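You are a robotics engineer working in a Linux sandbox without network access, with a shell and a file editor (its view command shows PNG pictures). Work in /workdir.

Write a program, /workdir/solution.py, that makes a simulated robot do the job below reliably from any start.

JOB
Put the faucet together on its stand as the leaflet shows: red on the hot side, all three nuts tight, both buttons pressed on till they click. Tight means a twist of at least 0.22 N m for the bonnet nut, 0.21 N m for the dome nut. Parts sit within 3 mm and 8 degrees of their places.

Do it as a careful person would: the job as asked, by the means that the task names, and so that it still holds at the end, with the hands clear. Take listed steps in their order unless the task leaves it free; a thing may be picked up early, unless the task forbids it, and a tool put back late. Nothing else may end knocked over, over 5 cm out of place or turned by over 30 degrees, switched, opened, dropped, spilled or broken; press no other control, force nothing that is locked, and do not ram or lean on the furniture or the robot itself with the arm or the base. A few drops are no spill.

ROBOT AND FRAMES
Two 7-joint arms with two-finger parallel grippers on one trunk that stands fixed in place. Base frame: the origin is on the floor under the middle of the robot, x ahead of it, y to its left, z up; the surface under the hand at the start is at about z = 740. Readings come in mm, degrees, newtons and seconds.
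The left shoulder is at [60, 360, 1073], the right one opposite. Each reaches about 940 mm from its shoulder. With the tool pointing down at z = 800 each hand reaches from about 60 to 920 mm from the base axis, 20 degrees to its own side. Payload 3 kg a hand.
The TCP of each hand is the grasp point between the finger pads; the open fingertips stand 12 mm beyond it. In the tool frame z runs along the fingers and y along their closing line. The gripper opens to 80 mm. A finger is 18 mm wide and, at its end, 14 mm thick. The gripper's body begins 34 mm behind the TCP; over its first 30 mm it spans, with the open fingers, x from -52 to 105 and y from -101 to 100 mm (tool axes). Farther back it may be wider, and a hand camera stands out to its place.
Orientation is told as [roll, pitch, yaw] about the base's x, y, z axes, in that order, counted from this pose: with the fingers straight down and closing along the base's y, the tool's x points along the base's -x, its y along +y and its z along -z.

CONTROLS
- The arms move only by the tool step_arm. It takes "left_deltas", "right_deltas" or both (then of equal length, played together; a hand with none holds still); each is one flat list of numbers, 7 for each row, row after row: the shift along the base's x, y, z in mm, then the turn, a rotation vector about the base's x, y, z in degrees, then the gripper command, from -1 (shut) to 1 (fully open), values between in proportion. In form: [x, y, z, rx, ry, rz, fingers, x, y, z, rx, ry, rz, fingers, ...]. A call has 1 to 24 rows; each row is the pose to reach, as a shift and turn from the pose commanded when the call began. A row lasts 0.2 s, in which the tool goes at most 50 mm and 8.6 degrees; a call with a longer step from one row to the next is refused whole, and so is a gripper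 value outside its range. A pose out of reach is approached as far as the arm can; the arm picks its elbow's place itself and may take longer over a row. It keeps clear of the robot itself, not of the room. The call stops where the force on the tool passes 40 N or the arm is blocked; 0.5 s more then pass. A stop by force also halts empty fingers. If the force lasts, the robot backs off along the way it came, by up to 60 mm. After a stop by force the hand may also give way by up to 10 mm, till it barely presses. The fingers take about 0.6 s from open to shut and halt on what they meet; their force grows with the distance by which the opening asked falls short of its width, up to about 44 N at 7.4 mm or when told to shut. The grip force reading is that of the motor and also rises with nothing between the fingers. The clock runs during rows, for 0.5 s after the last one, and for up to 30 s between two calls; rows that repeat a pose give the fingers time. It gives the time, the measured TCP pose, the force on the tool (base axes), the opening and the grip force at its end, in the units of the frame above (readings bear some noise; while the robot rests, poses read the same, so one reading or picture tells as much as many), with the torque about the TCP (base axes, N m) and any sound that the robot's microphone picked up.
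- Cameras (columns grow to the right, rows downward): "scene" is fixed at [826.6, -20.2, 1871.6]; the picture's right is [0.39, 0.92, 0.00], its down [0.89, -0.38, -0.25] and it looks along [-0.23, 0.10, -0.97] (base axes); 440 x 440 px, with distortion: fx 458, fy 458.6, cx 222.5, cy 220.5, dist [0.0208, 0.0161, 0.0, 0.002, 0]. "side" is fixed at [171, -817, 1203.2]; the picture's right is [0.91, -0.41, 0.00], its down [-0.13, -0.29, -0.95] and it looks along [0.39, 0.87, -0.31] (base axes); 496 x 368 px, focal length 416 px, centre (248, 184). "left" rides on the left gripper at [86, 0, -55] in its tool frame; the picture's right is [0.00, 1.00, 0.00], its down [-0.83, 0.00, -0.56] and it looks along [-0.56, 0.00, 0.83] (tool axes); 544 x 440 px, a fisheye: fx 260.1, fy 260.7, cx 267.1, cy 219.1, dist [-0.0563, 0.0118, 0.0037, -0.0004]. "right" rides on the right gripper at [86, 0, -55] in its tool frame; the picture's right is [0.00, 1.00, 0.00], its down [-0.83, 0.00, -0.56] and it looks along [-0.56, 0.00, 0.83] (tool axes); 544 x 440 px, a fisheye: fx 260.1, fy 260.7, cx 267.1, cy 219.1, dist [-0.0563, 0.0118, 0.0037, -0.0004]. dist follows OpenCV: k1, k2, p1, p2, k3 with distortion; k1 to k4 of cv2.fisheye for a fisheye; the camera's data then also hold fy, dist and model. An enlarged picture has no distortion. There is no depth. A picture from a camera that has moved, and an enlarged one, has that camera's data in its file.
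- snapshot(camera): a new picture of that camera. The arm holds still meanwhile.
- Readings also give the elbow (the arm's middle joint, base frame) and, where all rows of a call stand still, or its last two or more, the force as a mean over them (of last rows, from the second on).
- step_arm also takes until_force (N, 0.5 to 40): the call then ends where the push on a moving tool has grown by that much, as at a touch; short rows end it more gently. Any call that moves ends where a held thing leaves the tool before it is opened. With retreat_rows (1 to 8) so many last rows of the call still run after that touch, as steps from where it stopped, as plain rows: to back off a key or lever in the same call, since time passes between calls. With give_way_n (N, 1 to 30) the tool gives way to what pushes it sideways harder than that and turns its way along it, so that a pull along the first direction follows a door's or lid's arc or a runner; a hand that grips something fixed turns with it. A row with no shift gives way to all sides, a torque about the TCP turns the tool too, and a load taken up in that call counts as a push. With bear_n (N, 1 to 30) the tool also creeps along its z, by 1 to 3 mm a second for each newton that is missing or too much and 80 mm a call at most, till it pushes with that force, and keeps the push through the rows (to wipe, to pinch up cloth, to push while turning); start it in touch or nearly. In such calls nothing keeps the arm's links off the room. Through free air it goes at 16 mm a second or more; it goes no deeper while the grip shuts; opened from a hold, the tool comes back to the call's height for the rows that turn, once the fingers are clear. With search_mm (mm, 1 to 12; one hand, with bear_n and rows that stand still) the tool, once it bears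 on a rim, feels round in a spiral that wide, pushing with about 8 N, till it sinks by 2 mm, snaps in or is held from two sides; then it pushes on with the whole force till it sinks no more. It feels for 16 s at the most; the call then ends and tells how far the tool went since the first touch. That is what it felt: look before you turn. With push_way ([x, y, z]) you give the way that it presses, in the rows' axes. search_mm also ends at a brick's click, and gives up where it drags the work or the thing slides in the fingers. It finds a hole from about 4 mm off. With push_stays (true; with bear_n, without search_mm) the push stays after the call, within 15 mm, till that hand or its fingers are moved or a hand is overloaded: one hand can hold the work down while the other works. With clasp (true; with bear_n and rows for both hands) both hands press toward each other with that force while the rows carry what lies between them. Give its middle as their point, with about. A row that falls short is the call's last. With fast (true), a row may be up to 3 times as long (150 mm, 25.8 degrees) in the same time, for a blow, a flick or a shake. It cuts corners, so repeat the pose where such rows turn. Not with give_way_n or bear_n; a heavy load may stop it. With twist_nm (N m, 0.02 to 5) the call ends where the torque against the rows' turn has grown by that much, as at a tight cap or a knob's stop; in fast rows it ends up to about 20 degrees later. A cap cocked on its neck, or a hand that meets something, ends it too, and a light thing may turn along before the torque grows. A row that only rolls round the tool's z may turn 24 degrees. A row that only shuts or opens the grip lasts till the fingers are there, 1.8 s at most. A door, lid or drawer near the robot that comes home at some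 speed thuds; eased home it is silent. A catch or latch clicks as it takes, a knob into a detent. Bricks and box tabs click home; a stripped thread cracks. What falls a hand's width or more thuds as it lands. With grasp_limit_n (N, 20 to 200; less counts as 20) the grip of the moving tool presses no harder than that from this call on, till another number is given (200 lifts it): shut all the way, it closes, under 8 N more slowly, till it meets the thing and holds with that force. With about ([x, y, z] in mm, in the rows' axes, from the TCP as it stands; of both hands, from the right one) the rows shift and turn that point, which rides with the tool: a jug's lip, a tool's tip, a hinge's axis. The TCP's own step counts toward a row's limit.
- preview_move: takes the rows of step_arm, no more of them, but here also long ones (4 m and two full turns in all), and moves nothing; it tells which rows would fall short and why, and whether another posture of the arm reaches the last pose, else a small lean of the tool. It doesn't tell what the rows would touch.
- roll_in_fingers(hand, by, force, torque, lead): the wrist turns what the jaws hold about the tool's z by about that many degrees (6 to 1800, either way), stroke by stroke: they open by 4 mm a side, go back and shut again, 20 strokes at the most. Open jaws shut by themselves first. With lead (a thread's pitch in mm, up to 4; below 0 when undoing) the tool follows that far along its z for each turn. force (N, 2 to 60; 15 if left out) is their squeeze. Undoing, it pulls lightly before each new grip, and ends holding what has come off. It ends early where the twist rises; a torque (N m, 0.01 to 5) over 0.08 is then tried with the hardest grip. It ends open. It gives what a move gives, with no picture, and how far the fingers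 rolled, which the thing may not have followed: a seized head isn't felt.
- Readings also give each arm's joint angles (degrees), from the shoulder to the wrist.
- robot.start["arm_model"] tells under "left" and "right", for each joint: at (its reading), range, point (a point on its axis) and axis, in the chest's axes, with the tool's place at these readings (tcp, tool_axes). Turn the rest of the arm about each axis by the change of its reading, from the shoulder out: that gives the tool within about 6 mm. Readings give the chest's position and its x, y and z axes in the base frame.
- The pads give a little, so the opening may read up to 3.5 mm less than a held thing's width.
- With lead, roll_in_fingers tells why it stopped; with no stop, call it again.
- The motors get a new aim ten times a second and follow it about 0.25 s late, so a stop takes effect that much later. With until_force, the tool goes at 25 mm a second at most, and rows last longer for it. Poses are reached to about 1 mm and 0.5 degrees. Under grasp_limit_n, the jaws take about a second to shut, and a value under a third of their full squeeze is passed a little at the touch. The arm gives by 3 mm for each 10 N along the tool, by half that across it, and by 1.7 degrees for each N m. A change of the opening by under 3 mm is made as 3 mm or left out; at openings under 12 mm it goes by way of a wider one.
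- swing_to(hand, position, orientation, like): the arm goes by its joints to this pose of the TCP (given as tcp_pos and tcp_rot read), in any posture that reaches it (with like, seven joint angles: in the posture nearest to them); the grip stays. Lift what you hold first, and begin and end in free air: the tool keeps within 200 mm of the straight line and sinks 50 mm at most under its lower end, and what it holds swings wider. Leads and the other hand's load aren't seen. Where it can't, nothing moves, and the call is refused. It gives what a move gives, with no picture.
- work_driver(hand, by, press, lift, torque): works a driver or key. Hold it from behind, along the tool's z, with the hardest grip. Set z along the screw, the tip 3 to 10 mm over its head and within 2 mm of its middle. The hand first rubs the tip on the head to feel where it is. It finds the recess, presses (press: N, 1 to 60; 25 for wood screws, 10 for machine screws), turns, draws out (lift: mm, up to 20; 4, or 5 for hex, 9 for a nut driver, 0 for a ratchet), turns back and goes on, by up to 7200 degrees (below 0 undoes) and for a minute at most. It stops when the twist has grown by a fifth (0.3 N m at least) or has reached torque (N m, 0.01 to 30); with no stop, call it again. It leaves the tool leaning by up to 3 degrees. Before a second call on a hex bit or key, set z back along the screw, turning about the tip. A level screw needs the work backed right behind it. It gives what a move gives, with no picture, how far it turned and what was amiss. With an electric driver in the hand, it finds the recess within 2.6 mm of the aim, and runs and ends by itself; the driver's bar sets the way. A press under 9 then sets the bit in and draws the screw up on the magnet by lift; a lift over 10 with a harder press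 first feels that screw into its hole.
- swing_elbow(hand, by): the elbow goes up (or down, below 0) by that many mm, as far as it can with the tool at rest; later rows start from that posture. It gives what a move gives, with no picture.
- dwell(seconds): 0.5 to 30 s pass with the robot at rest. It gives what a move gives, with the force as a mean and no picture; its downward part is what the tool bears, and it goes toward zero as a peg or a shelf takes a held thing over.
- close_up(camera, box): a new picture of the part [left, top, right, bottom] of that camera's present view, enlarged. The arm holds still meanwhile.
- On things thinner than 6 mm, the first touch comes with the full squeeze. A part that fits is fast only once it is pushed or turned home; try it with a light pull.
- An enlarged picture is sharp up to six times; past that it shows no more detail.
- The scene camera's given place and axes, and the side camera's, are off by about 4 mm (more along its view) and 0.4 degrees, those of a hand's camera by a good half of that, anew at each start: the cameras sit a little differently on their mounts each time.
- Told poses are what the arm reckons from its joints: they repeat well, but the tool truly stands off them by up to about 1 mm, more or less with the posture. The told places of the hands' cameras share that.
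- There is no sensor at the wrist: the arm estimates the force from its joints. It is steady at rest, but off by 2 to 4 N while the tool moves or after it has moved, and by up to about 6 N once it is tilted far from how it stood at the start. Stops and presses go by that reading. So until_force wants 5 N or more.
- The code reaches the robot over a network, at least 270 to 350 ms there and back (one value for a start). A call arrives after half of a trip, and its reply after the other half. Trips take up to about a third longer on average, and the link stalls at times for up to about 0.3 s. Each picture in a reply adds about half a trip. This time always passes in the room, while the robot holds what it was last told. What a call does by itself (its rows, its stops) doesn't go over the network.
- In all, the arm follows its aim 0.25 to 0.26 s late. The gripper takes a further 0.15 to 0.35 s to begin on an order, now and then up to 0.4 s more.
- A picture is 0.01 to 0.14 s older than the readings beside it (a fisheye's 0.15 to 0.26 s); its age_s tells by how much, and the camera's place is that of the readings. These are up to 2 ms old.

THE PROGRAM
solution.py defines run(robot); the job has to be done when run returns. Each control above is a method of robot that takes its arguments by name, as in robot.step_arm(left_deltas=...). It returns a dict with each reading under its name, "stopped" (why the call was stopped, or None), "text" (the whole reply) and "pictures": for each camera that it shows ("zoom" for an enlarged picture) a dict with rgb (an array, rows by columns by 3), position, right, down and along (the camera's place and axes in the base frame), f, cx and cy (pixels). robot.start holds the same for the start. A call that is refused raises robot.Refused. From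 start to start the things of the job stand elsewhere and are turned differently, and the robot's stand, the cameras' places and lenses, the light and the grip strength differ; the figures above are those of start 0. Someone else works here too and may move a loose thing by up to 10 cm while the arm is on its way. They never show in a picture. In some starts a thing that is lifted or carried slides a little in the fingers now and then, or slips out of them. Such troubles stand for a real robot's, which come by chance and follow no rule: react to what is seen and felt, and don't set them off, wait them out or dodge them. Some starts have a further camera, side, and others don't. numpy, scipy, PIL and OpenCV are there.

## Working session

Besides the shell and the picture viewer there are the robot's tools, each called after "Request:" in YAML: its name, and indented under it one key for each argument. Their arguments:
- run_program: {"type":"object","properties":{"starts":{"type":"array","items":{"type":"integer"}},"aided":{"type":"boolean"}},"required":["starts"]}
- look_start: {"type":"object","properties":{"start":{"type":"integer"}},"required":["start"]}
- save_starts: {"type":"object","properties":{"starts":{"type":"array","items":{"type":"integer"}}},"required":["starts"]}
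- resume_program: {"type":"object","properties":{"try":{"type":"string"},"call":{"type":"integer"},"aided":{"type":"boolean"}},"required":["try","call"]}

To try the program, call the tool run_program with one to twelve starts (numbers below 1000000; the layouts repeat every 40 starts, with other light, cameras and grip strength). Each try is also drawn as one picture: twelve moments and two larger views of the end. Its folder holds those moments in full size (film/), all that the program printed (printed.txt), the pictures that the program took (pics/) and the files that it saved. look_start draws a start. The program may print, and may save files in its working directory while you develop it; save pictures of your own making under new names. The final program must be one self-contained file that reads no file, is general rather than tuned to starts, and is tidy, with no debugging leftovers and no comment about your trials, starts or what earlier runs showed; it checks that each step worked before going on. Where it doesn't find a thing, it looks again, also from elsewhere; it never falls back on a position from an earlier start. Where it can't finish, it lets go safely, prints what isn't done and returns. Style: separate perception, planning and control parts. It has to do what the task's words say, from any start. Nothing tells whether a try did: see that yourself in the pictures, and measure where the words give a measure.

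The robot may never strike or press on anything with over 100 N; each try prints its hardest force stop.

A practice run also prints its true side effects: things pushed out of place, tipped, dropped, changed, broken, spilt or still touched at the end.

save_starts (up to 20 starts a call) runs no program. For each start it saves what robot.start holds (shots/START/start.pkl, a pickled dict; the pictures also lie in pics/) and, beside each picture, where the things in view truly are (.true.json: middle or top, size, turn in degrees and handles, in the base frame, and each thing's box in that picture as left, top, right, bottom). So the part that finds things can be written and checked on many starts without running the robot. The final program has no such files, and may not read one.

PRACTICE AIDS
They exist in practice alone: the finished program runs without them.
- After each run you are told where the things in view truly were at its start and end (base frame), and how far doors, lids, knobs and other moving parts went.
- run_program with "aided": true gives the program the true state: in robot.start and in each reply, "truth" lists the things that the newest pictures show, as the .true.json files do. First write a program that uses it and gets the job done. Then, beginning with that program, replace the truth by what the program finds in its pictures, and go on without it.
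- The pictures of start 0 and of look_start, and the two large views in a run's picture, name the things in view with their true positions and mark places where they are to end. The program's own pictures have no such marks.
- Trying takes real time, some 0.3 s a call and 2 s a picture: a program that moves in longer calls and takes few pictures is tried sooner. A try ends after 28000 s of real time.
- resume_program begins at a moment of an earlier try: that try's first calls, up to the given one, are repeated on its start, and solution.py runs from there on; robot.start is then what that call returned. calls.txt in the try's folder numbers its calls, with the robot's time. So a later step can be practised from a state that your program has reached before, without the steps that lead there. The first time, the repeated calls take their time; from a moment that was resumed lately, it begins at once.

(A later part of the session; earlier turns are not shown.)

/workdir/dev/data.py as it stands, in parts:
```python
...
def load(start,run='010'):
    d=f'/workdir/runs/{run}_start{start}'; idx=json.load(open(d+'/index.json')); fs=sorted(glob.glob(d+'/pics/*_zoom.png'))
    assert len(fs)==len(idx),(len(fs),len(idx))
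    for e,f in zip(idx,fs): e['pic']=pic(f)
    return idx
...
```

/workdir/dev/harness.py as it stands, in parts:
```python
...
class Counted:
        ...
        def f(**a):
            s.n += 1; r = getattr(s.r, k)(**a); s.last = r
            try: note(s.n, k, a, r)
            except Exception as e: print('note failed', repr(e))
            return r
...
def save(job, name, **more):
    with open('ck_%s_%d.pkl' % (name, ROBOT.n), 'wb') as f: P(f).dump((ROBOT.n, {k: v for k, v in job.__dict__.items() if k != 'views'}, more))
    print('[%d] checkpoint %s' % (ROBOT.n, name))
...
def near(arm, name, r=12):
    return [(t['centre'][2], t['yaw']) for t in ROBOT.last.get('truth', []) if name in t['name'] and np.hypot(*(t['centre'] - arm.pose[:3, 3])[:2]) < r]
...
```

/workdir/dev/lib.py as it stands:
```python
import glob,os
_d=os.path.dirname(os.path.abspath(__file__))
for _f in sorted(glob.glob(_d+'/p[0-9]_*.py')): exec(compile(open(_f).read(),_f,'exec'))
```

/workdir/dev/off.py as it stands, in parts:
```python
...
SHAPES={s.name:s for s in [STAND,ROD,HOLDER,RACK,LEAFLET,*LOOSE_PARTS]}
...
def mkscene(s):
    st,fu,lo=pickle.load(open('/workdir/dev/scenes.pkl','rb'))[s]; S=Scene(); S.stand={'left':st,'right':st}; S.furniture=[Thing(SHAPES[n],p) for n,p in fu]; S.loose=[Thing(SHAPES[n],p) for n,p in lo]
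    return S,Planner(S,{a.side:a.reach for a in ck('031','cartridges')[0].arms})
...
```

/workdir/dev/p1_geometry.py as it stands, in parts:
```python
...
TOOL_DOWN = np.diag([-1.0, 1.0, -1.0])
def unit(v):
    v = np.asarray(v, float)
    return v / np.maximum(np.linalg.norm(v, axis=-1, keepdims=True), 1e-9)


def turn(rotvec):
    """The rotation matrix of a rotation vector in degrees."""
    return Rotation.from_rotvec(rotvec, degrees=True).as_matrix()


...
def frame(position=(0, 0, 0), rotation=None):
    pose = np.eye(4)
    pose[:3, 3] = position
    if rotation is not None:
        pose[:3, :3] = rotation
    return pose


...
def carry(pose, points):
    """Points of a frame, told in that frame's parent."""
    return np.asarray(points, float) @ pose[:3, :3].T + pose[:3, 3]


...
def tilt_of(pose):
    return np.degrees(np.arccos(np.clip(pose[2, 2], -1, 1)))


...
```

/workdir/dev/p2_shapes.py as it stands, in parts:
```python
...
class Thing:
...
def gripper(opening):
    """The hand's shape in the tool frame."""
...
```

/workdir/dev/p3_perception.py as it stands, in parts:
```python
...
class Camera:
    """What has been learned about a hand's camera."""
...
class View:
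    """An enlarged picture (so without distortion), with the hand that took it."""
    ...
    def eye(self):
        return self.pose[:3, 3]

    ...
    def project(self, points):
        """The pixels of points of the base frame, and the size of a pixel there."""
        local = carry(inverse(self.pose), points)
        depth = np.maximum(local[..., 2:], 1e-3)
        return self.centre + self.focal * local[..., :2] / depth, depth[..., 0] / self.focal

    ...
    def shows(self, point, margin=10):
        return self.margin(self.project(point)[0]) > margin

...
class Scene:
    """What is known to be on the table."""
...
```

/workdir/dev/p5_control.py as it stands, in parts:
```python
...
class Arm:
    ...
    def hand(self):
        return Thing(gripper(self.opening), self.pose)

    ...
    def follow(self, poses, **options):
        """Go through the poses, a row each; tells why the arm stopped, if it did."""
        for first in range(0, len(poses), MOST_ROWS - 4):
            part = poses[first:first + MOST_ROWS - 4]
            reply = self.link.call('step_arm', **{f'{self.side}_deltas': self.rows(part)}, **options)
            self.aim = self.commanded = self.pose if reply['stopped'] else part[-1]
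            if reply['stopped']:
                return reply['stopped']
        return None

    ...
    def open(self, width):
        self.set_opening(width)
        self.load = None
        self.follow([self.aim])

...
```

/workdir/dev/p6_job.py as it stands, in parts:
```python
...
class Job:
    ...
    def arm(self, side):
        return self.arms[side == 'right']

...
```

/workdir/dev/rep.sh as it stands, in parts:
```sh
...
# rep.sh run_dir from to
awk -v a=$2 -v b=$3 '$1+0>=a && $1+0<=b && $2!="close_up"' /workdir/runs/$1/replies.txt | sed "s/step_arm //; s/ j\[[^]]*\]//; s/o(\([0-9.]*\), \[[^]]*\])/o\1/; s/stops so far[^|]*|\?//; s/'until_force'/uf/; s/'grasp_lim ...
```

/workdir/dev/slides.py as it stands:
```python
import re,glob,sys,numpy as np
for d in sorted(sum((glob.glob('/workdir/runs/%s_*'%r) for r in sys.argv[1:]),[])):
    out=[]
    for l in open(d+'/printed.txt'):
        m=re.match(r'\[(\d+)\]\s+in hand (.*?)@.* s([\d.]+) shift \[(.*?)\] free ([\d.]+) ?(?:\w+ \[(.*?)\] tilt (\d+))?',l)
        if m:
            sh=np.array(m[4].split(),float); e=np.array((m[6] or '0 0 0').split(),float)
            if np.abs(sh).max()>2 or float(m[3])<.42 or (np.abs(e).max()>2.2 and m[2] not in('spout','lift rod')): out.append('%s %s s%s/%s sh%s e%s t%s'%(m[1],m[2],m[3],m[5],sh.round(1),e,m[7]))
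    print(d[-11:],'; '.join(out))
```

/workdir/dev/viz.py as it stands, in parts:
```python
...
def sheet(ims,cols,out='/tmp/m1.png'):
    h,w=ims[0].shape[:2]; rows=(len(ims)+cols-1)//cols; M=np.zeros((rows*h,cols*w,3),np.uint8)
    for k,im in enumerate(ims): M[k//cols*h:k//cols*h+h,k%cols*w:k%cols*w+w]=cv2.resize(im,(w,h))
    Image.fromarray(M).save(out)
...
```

```bash
cd /workdir/dev; grep -a "step_arm" ../runs/044_start9/replies.txt | awk '$1>=208 && $1<=214 || $1>=230&&$1<=236 || $1>=261&&$1<=264' | sed 's/step_arm//; s/rows[0-9]* \[[^]]*\] {[^}]*}//; s/stops so far[^|]*//' | cut -c1-175
cat > fk.py <<'E'
from off import *
import re
ST=pickle.load(open(glob.glob('/workdir/shots/*/start.pkl')[0],'rb'))
def fk(side,j):
    m=ST['arm_model'][side]; T=np.eye(4); pts=[]; C=frame(ST['chest position'],np.array(ST['chest axes']).T)
    for k in range(7):
        p,a=np.array(m['point'][k]),np.array(m['axis'][k]); pts.append(carry(C@T,p))
        T=T@frame(p)@frame(rotation=turn(a*(j[k]-m['at'][k])))@frame(-p)
    return np.array(pts),carry(C@T,m['tcp'])
def rows(run):
    for l in open('/workdir/runs/%s/replies.txt'%run,errors='ignore'):
        m=re.match(r'(\d+) step_arm (.) .*-> (\[.*?\]) (\[.*?\]) F.* j(\[.*?\])(.*)',l)
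        if m:
            yield int(m[1]),{'l':'left','r':'right'}[m[2]],frame(eval(m[3]),Rotation.from_euler('xyz',eval(m[4]),degrees=True).as_matrix()@TOOL_DOWN),np.array(eval(m[5])),m[6]
E
python - <<'E'
from fk import *
for n,side,pose,j,t in rows('044_start9'):
    if n in (211,212,213,214,233,234,264,191,192,193,194,196):
        P,tcp=fk(side,j); e,w,f=P[3],P[5],P[6]
        out=[]
        for q in ([625,-100,865],[625,-49,820],[625,-151,820]):
            s=np.clip((q-e)@unit(w-e),0,np.linalg.norm(w-e)); out.append((round(np.linalg.norm(e+s*unit(w-e)-q)),round(np.linalg.norm(w-e)-s)))
        print(n,pose[:3,3],'err',(tcp-pose[:3,3]).round(),'elbow',e.round(),'wrist',w.round(),'j7',f.round(),out,'leant' in t)
E
```

```text
208  r  -> [843.4, -44.5, 913.0] [0.5, -27.7, 29.9] F[-1.0, -0.6, -0.1] o31.7 j[-2, 61, 36, 67, -40, 36, 8] 
211  r  -> [843.5, -43.3, 772.5] [-0.1, -28.6, 30.1] F[-1.0, 0.5, 1.6] o31.7 j[2, 76, 31, 58, -44, 26, 9] the right forearm leant on something, up to 7 N
213  r  -> [842.3, -44.4, 770.1] [-0.3, -27.9, 30.2] F[-0.1, 0.7, 0.5] o31.7 j[2, 76, 31, 58, -44, 27, 9] the right forearm leant on something, up to 8 N
214  r  -> [845.7, -43.5, 767.9] [0.0, -28.3, 29.9] F[-0.3, 0.3, 0.2] o31.7 j[3, 77, 31, 56, -43, 27, 8] the right forearm leant on something, up to 32 N | | stopped in row 4 
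232  r  -> [842.6, -44.1, 770.7] [0.2, -27.9, 30.1] F[-0.7, -1.1, 1.0] o31.7 j[3, 76, 30, 58, -41, 27, 8] 
234  r  -> [842.6, -44.1, 770.8] [0.1, -27.9, 30.2] F[-0.5, -1.1, 1.0] o31.7 j[3, 76, 30, 58, -41, 27, 8] 
235  r  -> [847.3, -42.7, 769.2] [-0.2, -29.0, 29.7] F[-0.6, -0.9, 0.0] o31.7 j[4, 77, 30, 56, -41, 26, 8] the right forearm leant on something, up to 35 N | hardest press of 
261  r  -> [843.4, -42.9, 912.3] [-0.3, -27.7, 30.1] F[-0.7, 0.9, 0.7] o31.9 j[-4, 62, 40, 66, -44, 37, 11] hardest press of base, trunk or arm so far: 34 N | 
264  r  -> [843.2, -44.0, 773.1] [0.1, -28.2, 29.9] F[0.0, -0.6, 0.4] o31.9 j[1, 77, 35, 57, -48, 28, 11] the right forearm leant on something, up to 15 N | hardest press of b
193 [796.  -10.4 819.9] err [ 2. -1.  4.] elbow [ 380. -334. 1134.] wrist [ 673. -134.  965.] j7 [764. -45. 912.] [(116, 0), (175, 0), (154, 0)] False
196 [796.4 -11.  789.1] err [-2.  1. -2.] elbow [ 383. -330. 1110.] wrist [ 670. -133.  928.] j7 [762. -44. 875.] [(84, 0), (144, 0), (119, 0)] False
211 [843.5 -43.3 772.5] err [ 4. -8.  1.] elbow [ 382. -307. 1081.] wrist [ 701. -150.  912.] j7 [805. -75. 861.] [(100, 21), (156, 0), (117, 22)] True
213 [842.3 -44.4 770.1] err [ 3. -9.  0.] elbow [ 382. -307. 1081.] wrist [ 701. -150.  912.] j7 [804. -76. 859.] [(100, 21), (156, 0), (117, 22)] True
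214 [845.7 -43.5 767.9] err [ 2. -3.  4.] elbow [ 381. -301. 1075.] wrist [ 702. -144.  911.] j7 [806. -69. 859.] [(96, 26), (152, 0), (116, 27)] True
234 [842.6 -44.1 770.8] err [-2. -3. -5.] elbow [ 381. -302. 1080.] wrist [ 698. -145.  909.] j7 [801. -71. 854.] [(94, 22), (150, 0), (113, 23)] False
264 [843.2 -44.  773.1] err [3. 4. 8.] elbow [ 382. -307. 1078.] wrist [ 702. -143.  920.] j7 [804. -65. 868.] [(101, 22), (157, 0), (123, 26)] True
```

```bash
cd /workdir/dev; cat > t30.py <<'E'
from fk import *
def link5(side,j):
    P,tcp=fk(side,j); m=ST['arm_model'][side]; T=np.eye(3)
    for k in range(5): T=T@turn(np.array(m['axis'][k])*(j[k]-m['at'][k])) if k<5 else T
    T4=np.eye(3)
    for k in range(4): T4=T4@turn(np.array(m['axis'][k])*(j[k]-m['at'][k]))
    return P,T4@m['axis'][4],T@m['axis'][5]
if __name__=='__main__':
  for n,side,pose,j,t in rows('044_start9'):
    if n in (211,214,234,264,196):
        P,a5,a6=link5(side,j); q=np.array([625,-100,865])-P[5]; a5=-a5
        print(n,'post in link5: along %.0f j6axis %.0f third %.0f'%(q@a5,q@a6,q@np.cross(a5,a6)),a5,a6,'leant' in t)
  D=[]
  for s in (4,5,6,8,9):
    last=None
    for n,side,pose,j,t in rows('044_start%d'%s):
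        if pose[2,3]<880 and (last is None or np.linalg.norm(last-pose)>20):
            last=pose; P,a5,a6=link5(side,j); sh=P[0]; way=unit(P[5]-sh); up=unit(Z-way*way[2]); e=P[3]-sh
            sw=np.degrees(np.arctan2(e@np.cross(up,way)*(1 if side=='left' else -1),e@up))
            D.append((side,pose,j,P,a5,a6,sw))
  pickle.dump(D,open('/tmp/arm.pkl','wb'))
  A=np.array([(d[1][0,3],d[1][1,3]*(1 if d[0]=='left' else -1),180-tilt_of(d[1]),d[6]) for d in D]); print(len(A))
  for y0,y1 in ((-200,-20),(-20,100),(100,250),(250,600)):
    for x0,x1 in ((300,480),(480,700),(700,950)):
        k=(A[:,0]>=x0)&(A[:,0]<x1)&(A[:,1]>=y0)&(A[:,1]<y1)
        if k.any(): print('y',y0,y1,'x',x0,x1,k.sum(),np.percentile(A[k,3],[0,25,50,75,100]).round())
E
python t30.py
```

```text
196 post in link5: along -30 j6axis 53 third 58 [-0.57 -0.57  0.59] [-0.69  0.73  0.03] False
211 post in link5: along 0 j6axis 90 third 49 [-0.67 -0.46  0.58] [-0.61  0.79 -0.09] True
214 post in link5: along 6 j6axis 85 third 52 [-0.68 -0.46  0.57] [-0.6   0.79 -0.08] True
234 post in link5: along 2 j6axis 82 third 50 [-0.67 -0.46  0.58] [-0.6   0.8  -0.06] False
264 post in link5: along 1 j6axis 86 third 57 [-0.68 -0.49  0.55] [-0.63  0.77 -0.09] True
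374
y -200 -20 x 300 480 21 [-33.   2.   6.  16.  31.]
y -200 -20 x 480 700 48 [-39.   2.  10.  23.  40.]
y -20 100 x 300 480 29 [-25. -10.  -1.   4.  18.]
y -20 100 x 480 700 123 [-46.  -4.   3.  14.  36.]
y -20 100 x 700 950 28 [-44.  -9.   6.  16.  54.]
y 100 250 x 300 480 24 [-16.  -5.  -0.  15.  32.]
y 100 250 x 480 700 29 [-30.  -8.  -4.   9.  20.]
y 100 250 x 700 950 12 [-33.   4.  12.  21.  37.]
y 250 600 x 300 480 14 [-29. -22. -14. -11.  -7.]
y 250 600 x 480 700 27 [-36.  -8.  -4.   7.  22.]
y 250 600 x 700 950 16 [-46.  -7.  -3.   9.  21.]
```

```bash
cd /workdir/dev; python slides.py 044 2>&1 | cut -c1-160 | head -20; grep -a -B3 "left the tool" ../runs/044_start{5,8}/printed.txt | grep -a "in hand" | cut -c1-150; grep -ah "in hand" ../runs/044_start{4,5,6,8}/printed.txt | sed 's/.*in hand \([a-z ]*\)@.* s\([0-9.]*\) shift.*free \([0-9.]*\).*/\1,\2,\3/' | python -c "
import sys,collections,numpy as np
d=collections.defaultdict(list)
for l in sys.stdin:
    n,a,b=l.strip().split(','); d[n.split()[-1] if 'nut' not in n else n].append((float(a),float(b)))
for n,v in d.items(): v=np.array(v); print(n,len(v),np.percentile(v.max(1),[0,10,50]).round(2))"
python - <<'E'
import pickle,numpy as np
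from viz import *
ims=[]
for s in (1,2):
    D=pickle.load(open('/workdir/runs/042_start%d/drops.pkl'%s,'rb'))
    for d in D['data']:
        if d['hand'][0,3]<600: ims.append(d['rgb'])
sheet(ims,4); print(ims[0].shape)
E
```

```text
/044_start4 93 deck plate s0.76/0.75 sh[-0.  -0.1 -0.3] e[-2.5  1.5  1.8] t7; 179 valve seat s0.36/0.36 sh[ 0.  -0.5  0.1] e[ 0.6  0.6 -0. ] t0; 182 valve seat 
/044_start5 140 valve seat s0.38/0.38 sh[ 0.  -0.  -0.2] e[-0.2 -0.6  0.1] t0; 143 valve seat s0.29/0.38 sh[-0.  -0.5  0.4] e[-0.  -0.4  0. ] t0; 223 red cartri
/044_start6 568 spout s0.42/0.56 sh[ 0.   2.1 -1.7] e[ 0.2  0.9 -3.1] t45
/044_start7 
/044_start8 163 valve seat s0.41/0.42 sh[ 0.1  0.5 -0.3] e[-0.1  0.1 -0.1] t1; 191 valve seat s0.39/0.40 sh[-0.   0.  -0.1] e[0.6 0.4 0. ] t0; 1130 blue button 
/044_start9 159 valve seat s0.35/0.37 sh[ 0.   0.  -0.2] e[1.2 0.1 0.1] t2; 163 valve seat s0.37/0.45 sh[-0. -1.  0.] e[ 0.4 -0.5  0.9] t1; 167 valve seat s0.36
../runs/044_start5/printed.txt-[599]   in hand spout@[ 443.6 -208.6  754.4] y-61.9 t93.6 s0.58 shift [-0.01 -0.44  0.23] free 0.57 err [ 3.1 -1.8 -0.6
../runs/044_start8/printed.txt-[96]   in hand deck plate@[568.9 313.2 741.2] y-171.8 t0.3 s0.73 shift [ 0.04 -0.08 -0.05] free 0.75 err [ 0.4 -0.3  1.
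../runs/044_start8/printed.txt-[258]   in hand blue cartridge@[736.7 -37.8 740.5] y0.0 t0.0 s0.90 shift [ 0.01 -0.46 -0.04] free 0.92 err [-0.4 -0.8  
../runs/044_start8/printed.txt-[330]   in hand bonnet nut@[438.9 396.7 740.4] y28.5 t0.0 s0.88 shift [ 0.09  0.04 -0.33] free 0.93 err [-0.1  0.7  0.4
gasket 8 [0.58 0.62 0.67]
plate 12 [0.64 0.66 0.76]
seat 16 [0.36 0.38 0.48]
cartridge 20 [0.49 0.78 0.88]
bonnet nut 17 [0.84 0.86 0.92]
spout 30 [0.56 0.59 0.75]
dome nut 11 [0.79 0.8  0.83]
sleeve 19 [0.82 0.84 0.86]
handle 19 [0.81 0.82 0.86]
button 25 [0.74 0.79 0.89]
rod 13 [0.66 0.69 0.75]
(544, 544, 3)
```

View /tmp/m1.png

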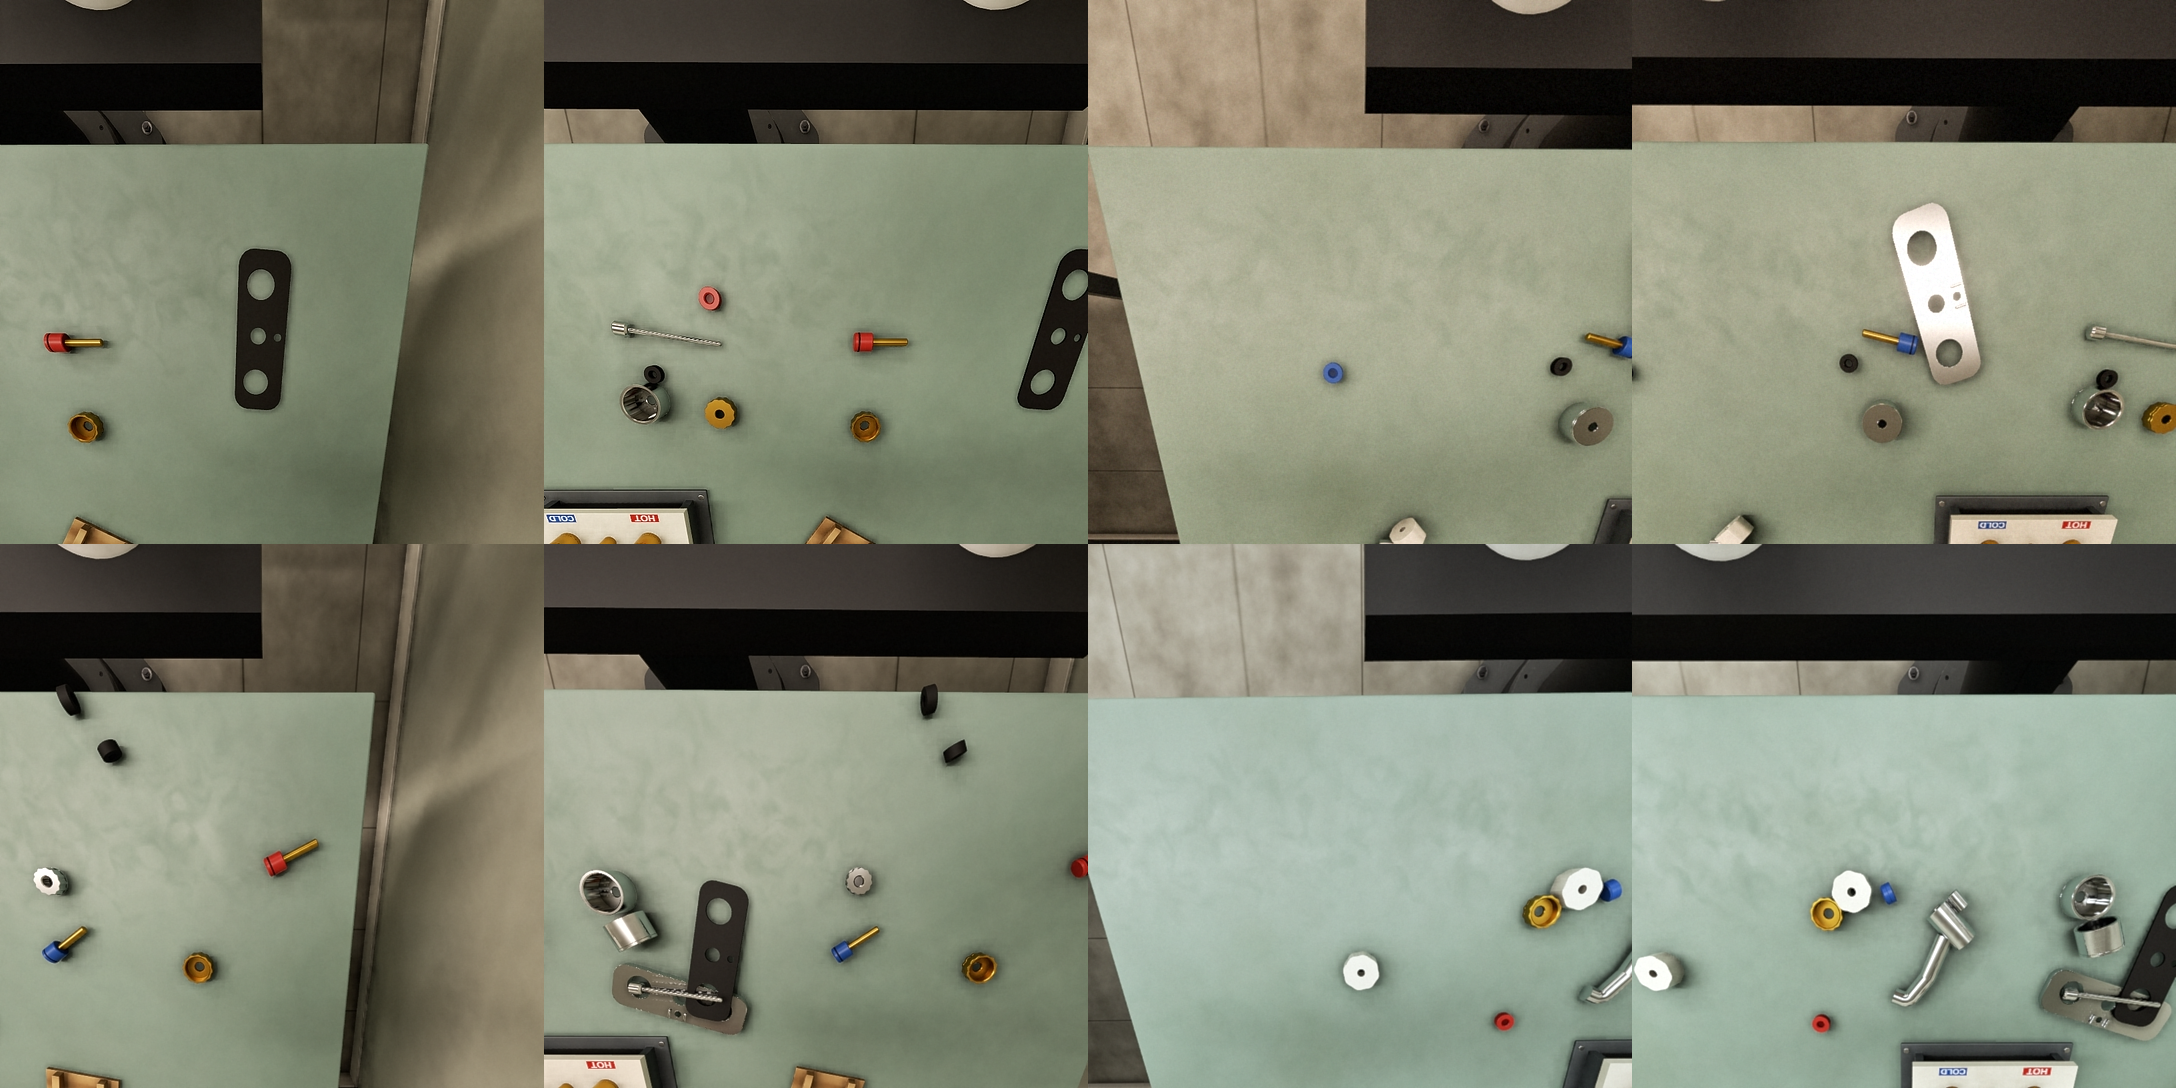

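```bash
cd /workdir/dev; cat > drops.py <<'E'
from off import *
import json
def load(s):
    D=pickle.load(open('/workdir/runs/042_start%d/drops.pkl'%s,'rb')); cams={}
    for k in ('left','right'): c=cams[k]=Camera(); c.mount=D['mount'][k]; c.table_colour=D['table'][k]
    def pic(rgb,told,f,c): return dict(rgb=rgb,position=told[:3,3],right=told[:3,0],down=told[:3,1],along=told[:3,2],f=f,cx=c[0],cy=c[1])
    V=[View(pic(d['rgb'],d['told'],d['f'],d['c']),cams[d['side']],Thing(gripper(d['opening']),d['hand'])) for d in D['data']]
    N=[]
    for f in sorted(glob.glob('/workdir/runs/042_start%d/pics/*_zoom.json'%s)):
        j=json.load(open(f)); p=np.array(j['position'])
        if abs(p[2]-975)<3 and p[0]<420:
            side='left' if p[1]>130 else 'right' if p[1]<-130 else None
            j={k:np.array(v) if isinstance(v,list) else v for k,v in j.items()}; j['rgb']=np.array(Image.open(f.replace('.json','.png')).convert('RGB'))
            N.append(View(j,cams[side] if side else Camera())); N[-1].camera.table_colour=cams[side or 'left'].table_colour
    S=Scene(); S.stand=D['stand']; S.furniture=[Thing(SHAPES[n],p) for n,p in D['furniture']]
    return S,V,N
def hit(v,u,z=750):
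    d=v.pose[:3,:3]@np.append((np.array(u)-v.centre)/v.focal,1); return v.eye+d*(z-v.eye[2])/d[2]
E
python - <<'E'
from drops import *
ims=[]
for s,items in ((1,[(1,(165,298)),(1,(97,403)),(1,(321,426)),(3,(102,530)),(2,(245,372))]),(2,[(1,(315,336)),(2,(272,427)),(2,(492,345)),(3,(256,348)),(1,(85,385))])):
    S,V,N=load(s); near=[v for v in V if v.hand.pose[0,3]<600]
    for k,u in items:
        p=hit(near[k],u); c=[v for v in N+V if v.shows(p,25)]; c.sort(key=lambda v:v.project(p)[1]*(1+(v.eye[2]>1000)))
        c=[v for v in c if v.eye[2]<1000][-1:] or c; v=c[0]; print(s,p.round(),v.project(p)[1].round(2),v.eye.round())
        q=v.project(p)[0]; h=38/v.project(p)[1]; k=300/(2*h)
        ims.append(cv2.warpAffine(v.rgb.astype(np.uint8),np.array([[k,0,-(q[0]-h)*k],[0,k,-(q[1]-h)*k]]),(300,300),flags=cv2.INTER_CUBIC))
sheet(ims,5)
E
```

```text
1 [345.  99. 750.] 0.61 [315. 240. 978.]
1 [456.   4. 750.] 0.79 [ 314. -120.  973.]
1 [484. 272. 750.] 0.84 [315. 240. 978.]
1 [ 620. -440.  750.] 0.95 [ 601. -503. 1114.]
1 [ 412. -528.  750.] 0.72 [ 313. -362.  975.]
2 [379. 260. 750.] 0.66 [313. 360. 974.]
2 [ 476. -501.  750.] 0.82 [ 315. -362.  975.]
2 [ 386. -260.  750.] 0.67 [ 315. -362.  975.]
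2 [ 387. -228.  750.] 0.68 [ 315. -362.  975.]
2 [433.  -3. 750.] 0.75 [316.  -0. 975.]
```

View /tmp/m1.png

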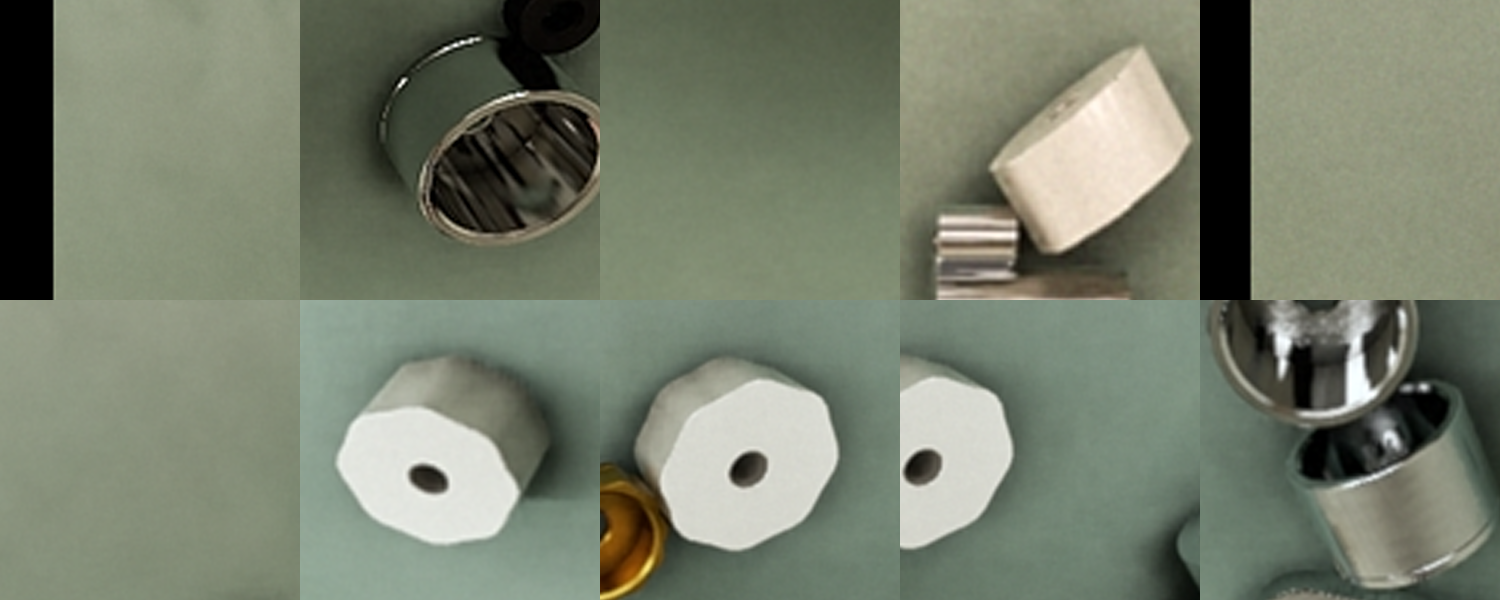

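```bash
cd /workdir/dev; python - <<'E'
from fk import *
import json
for s in ('left','right'): print(s,np.round(ST['arm_model'][s]['axis'][5],2))
im=Image.open('/workdir/start0/pics/000_scene.png').convert('RGB'); im.resize((880,880),Image.LANCZOS).save('/tmp/m1.png')
E
```

```text
left [0.18 0.98 0.  ]
right [-0.25  0.97 -0.  ]
```

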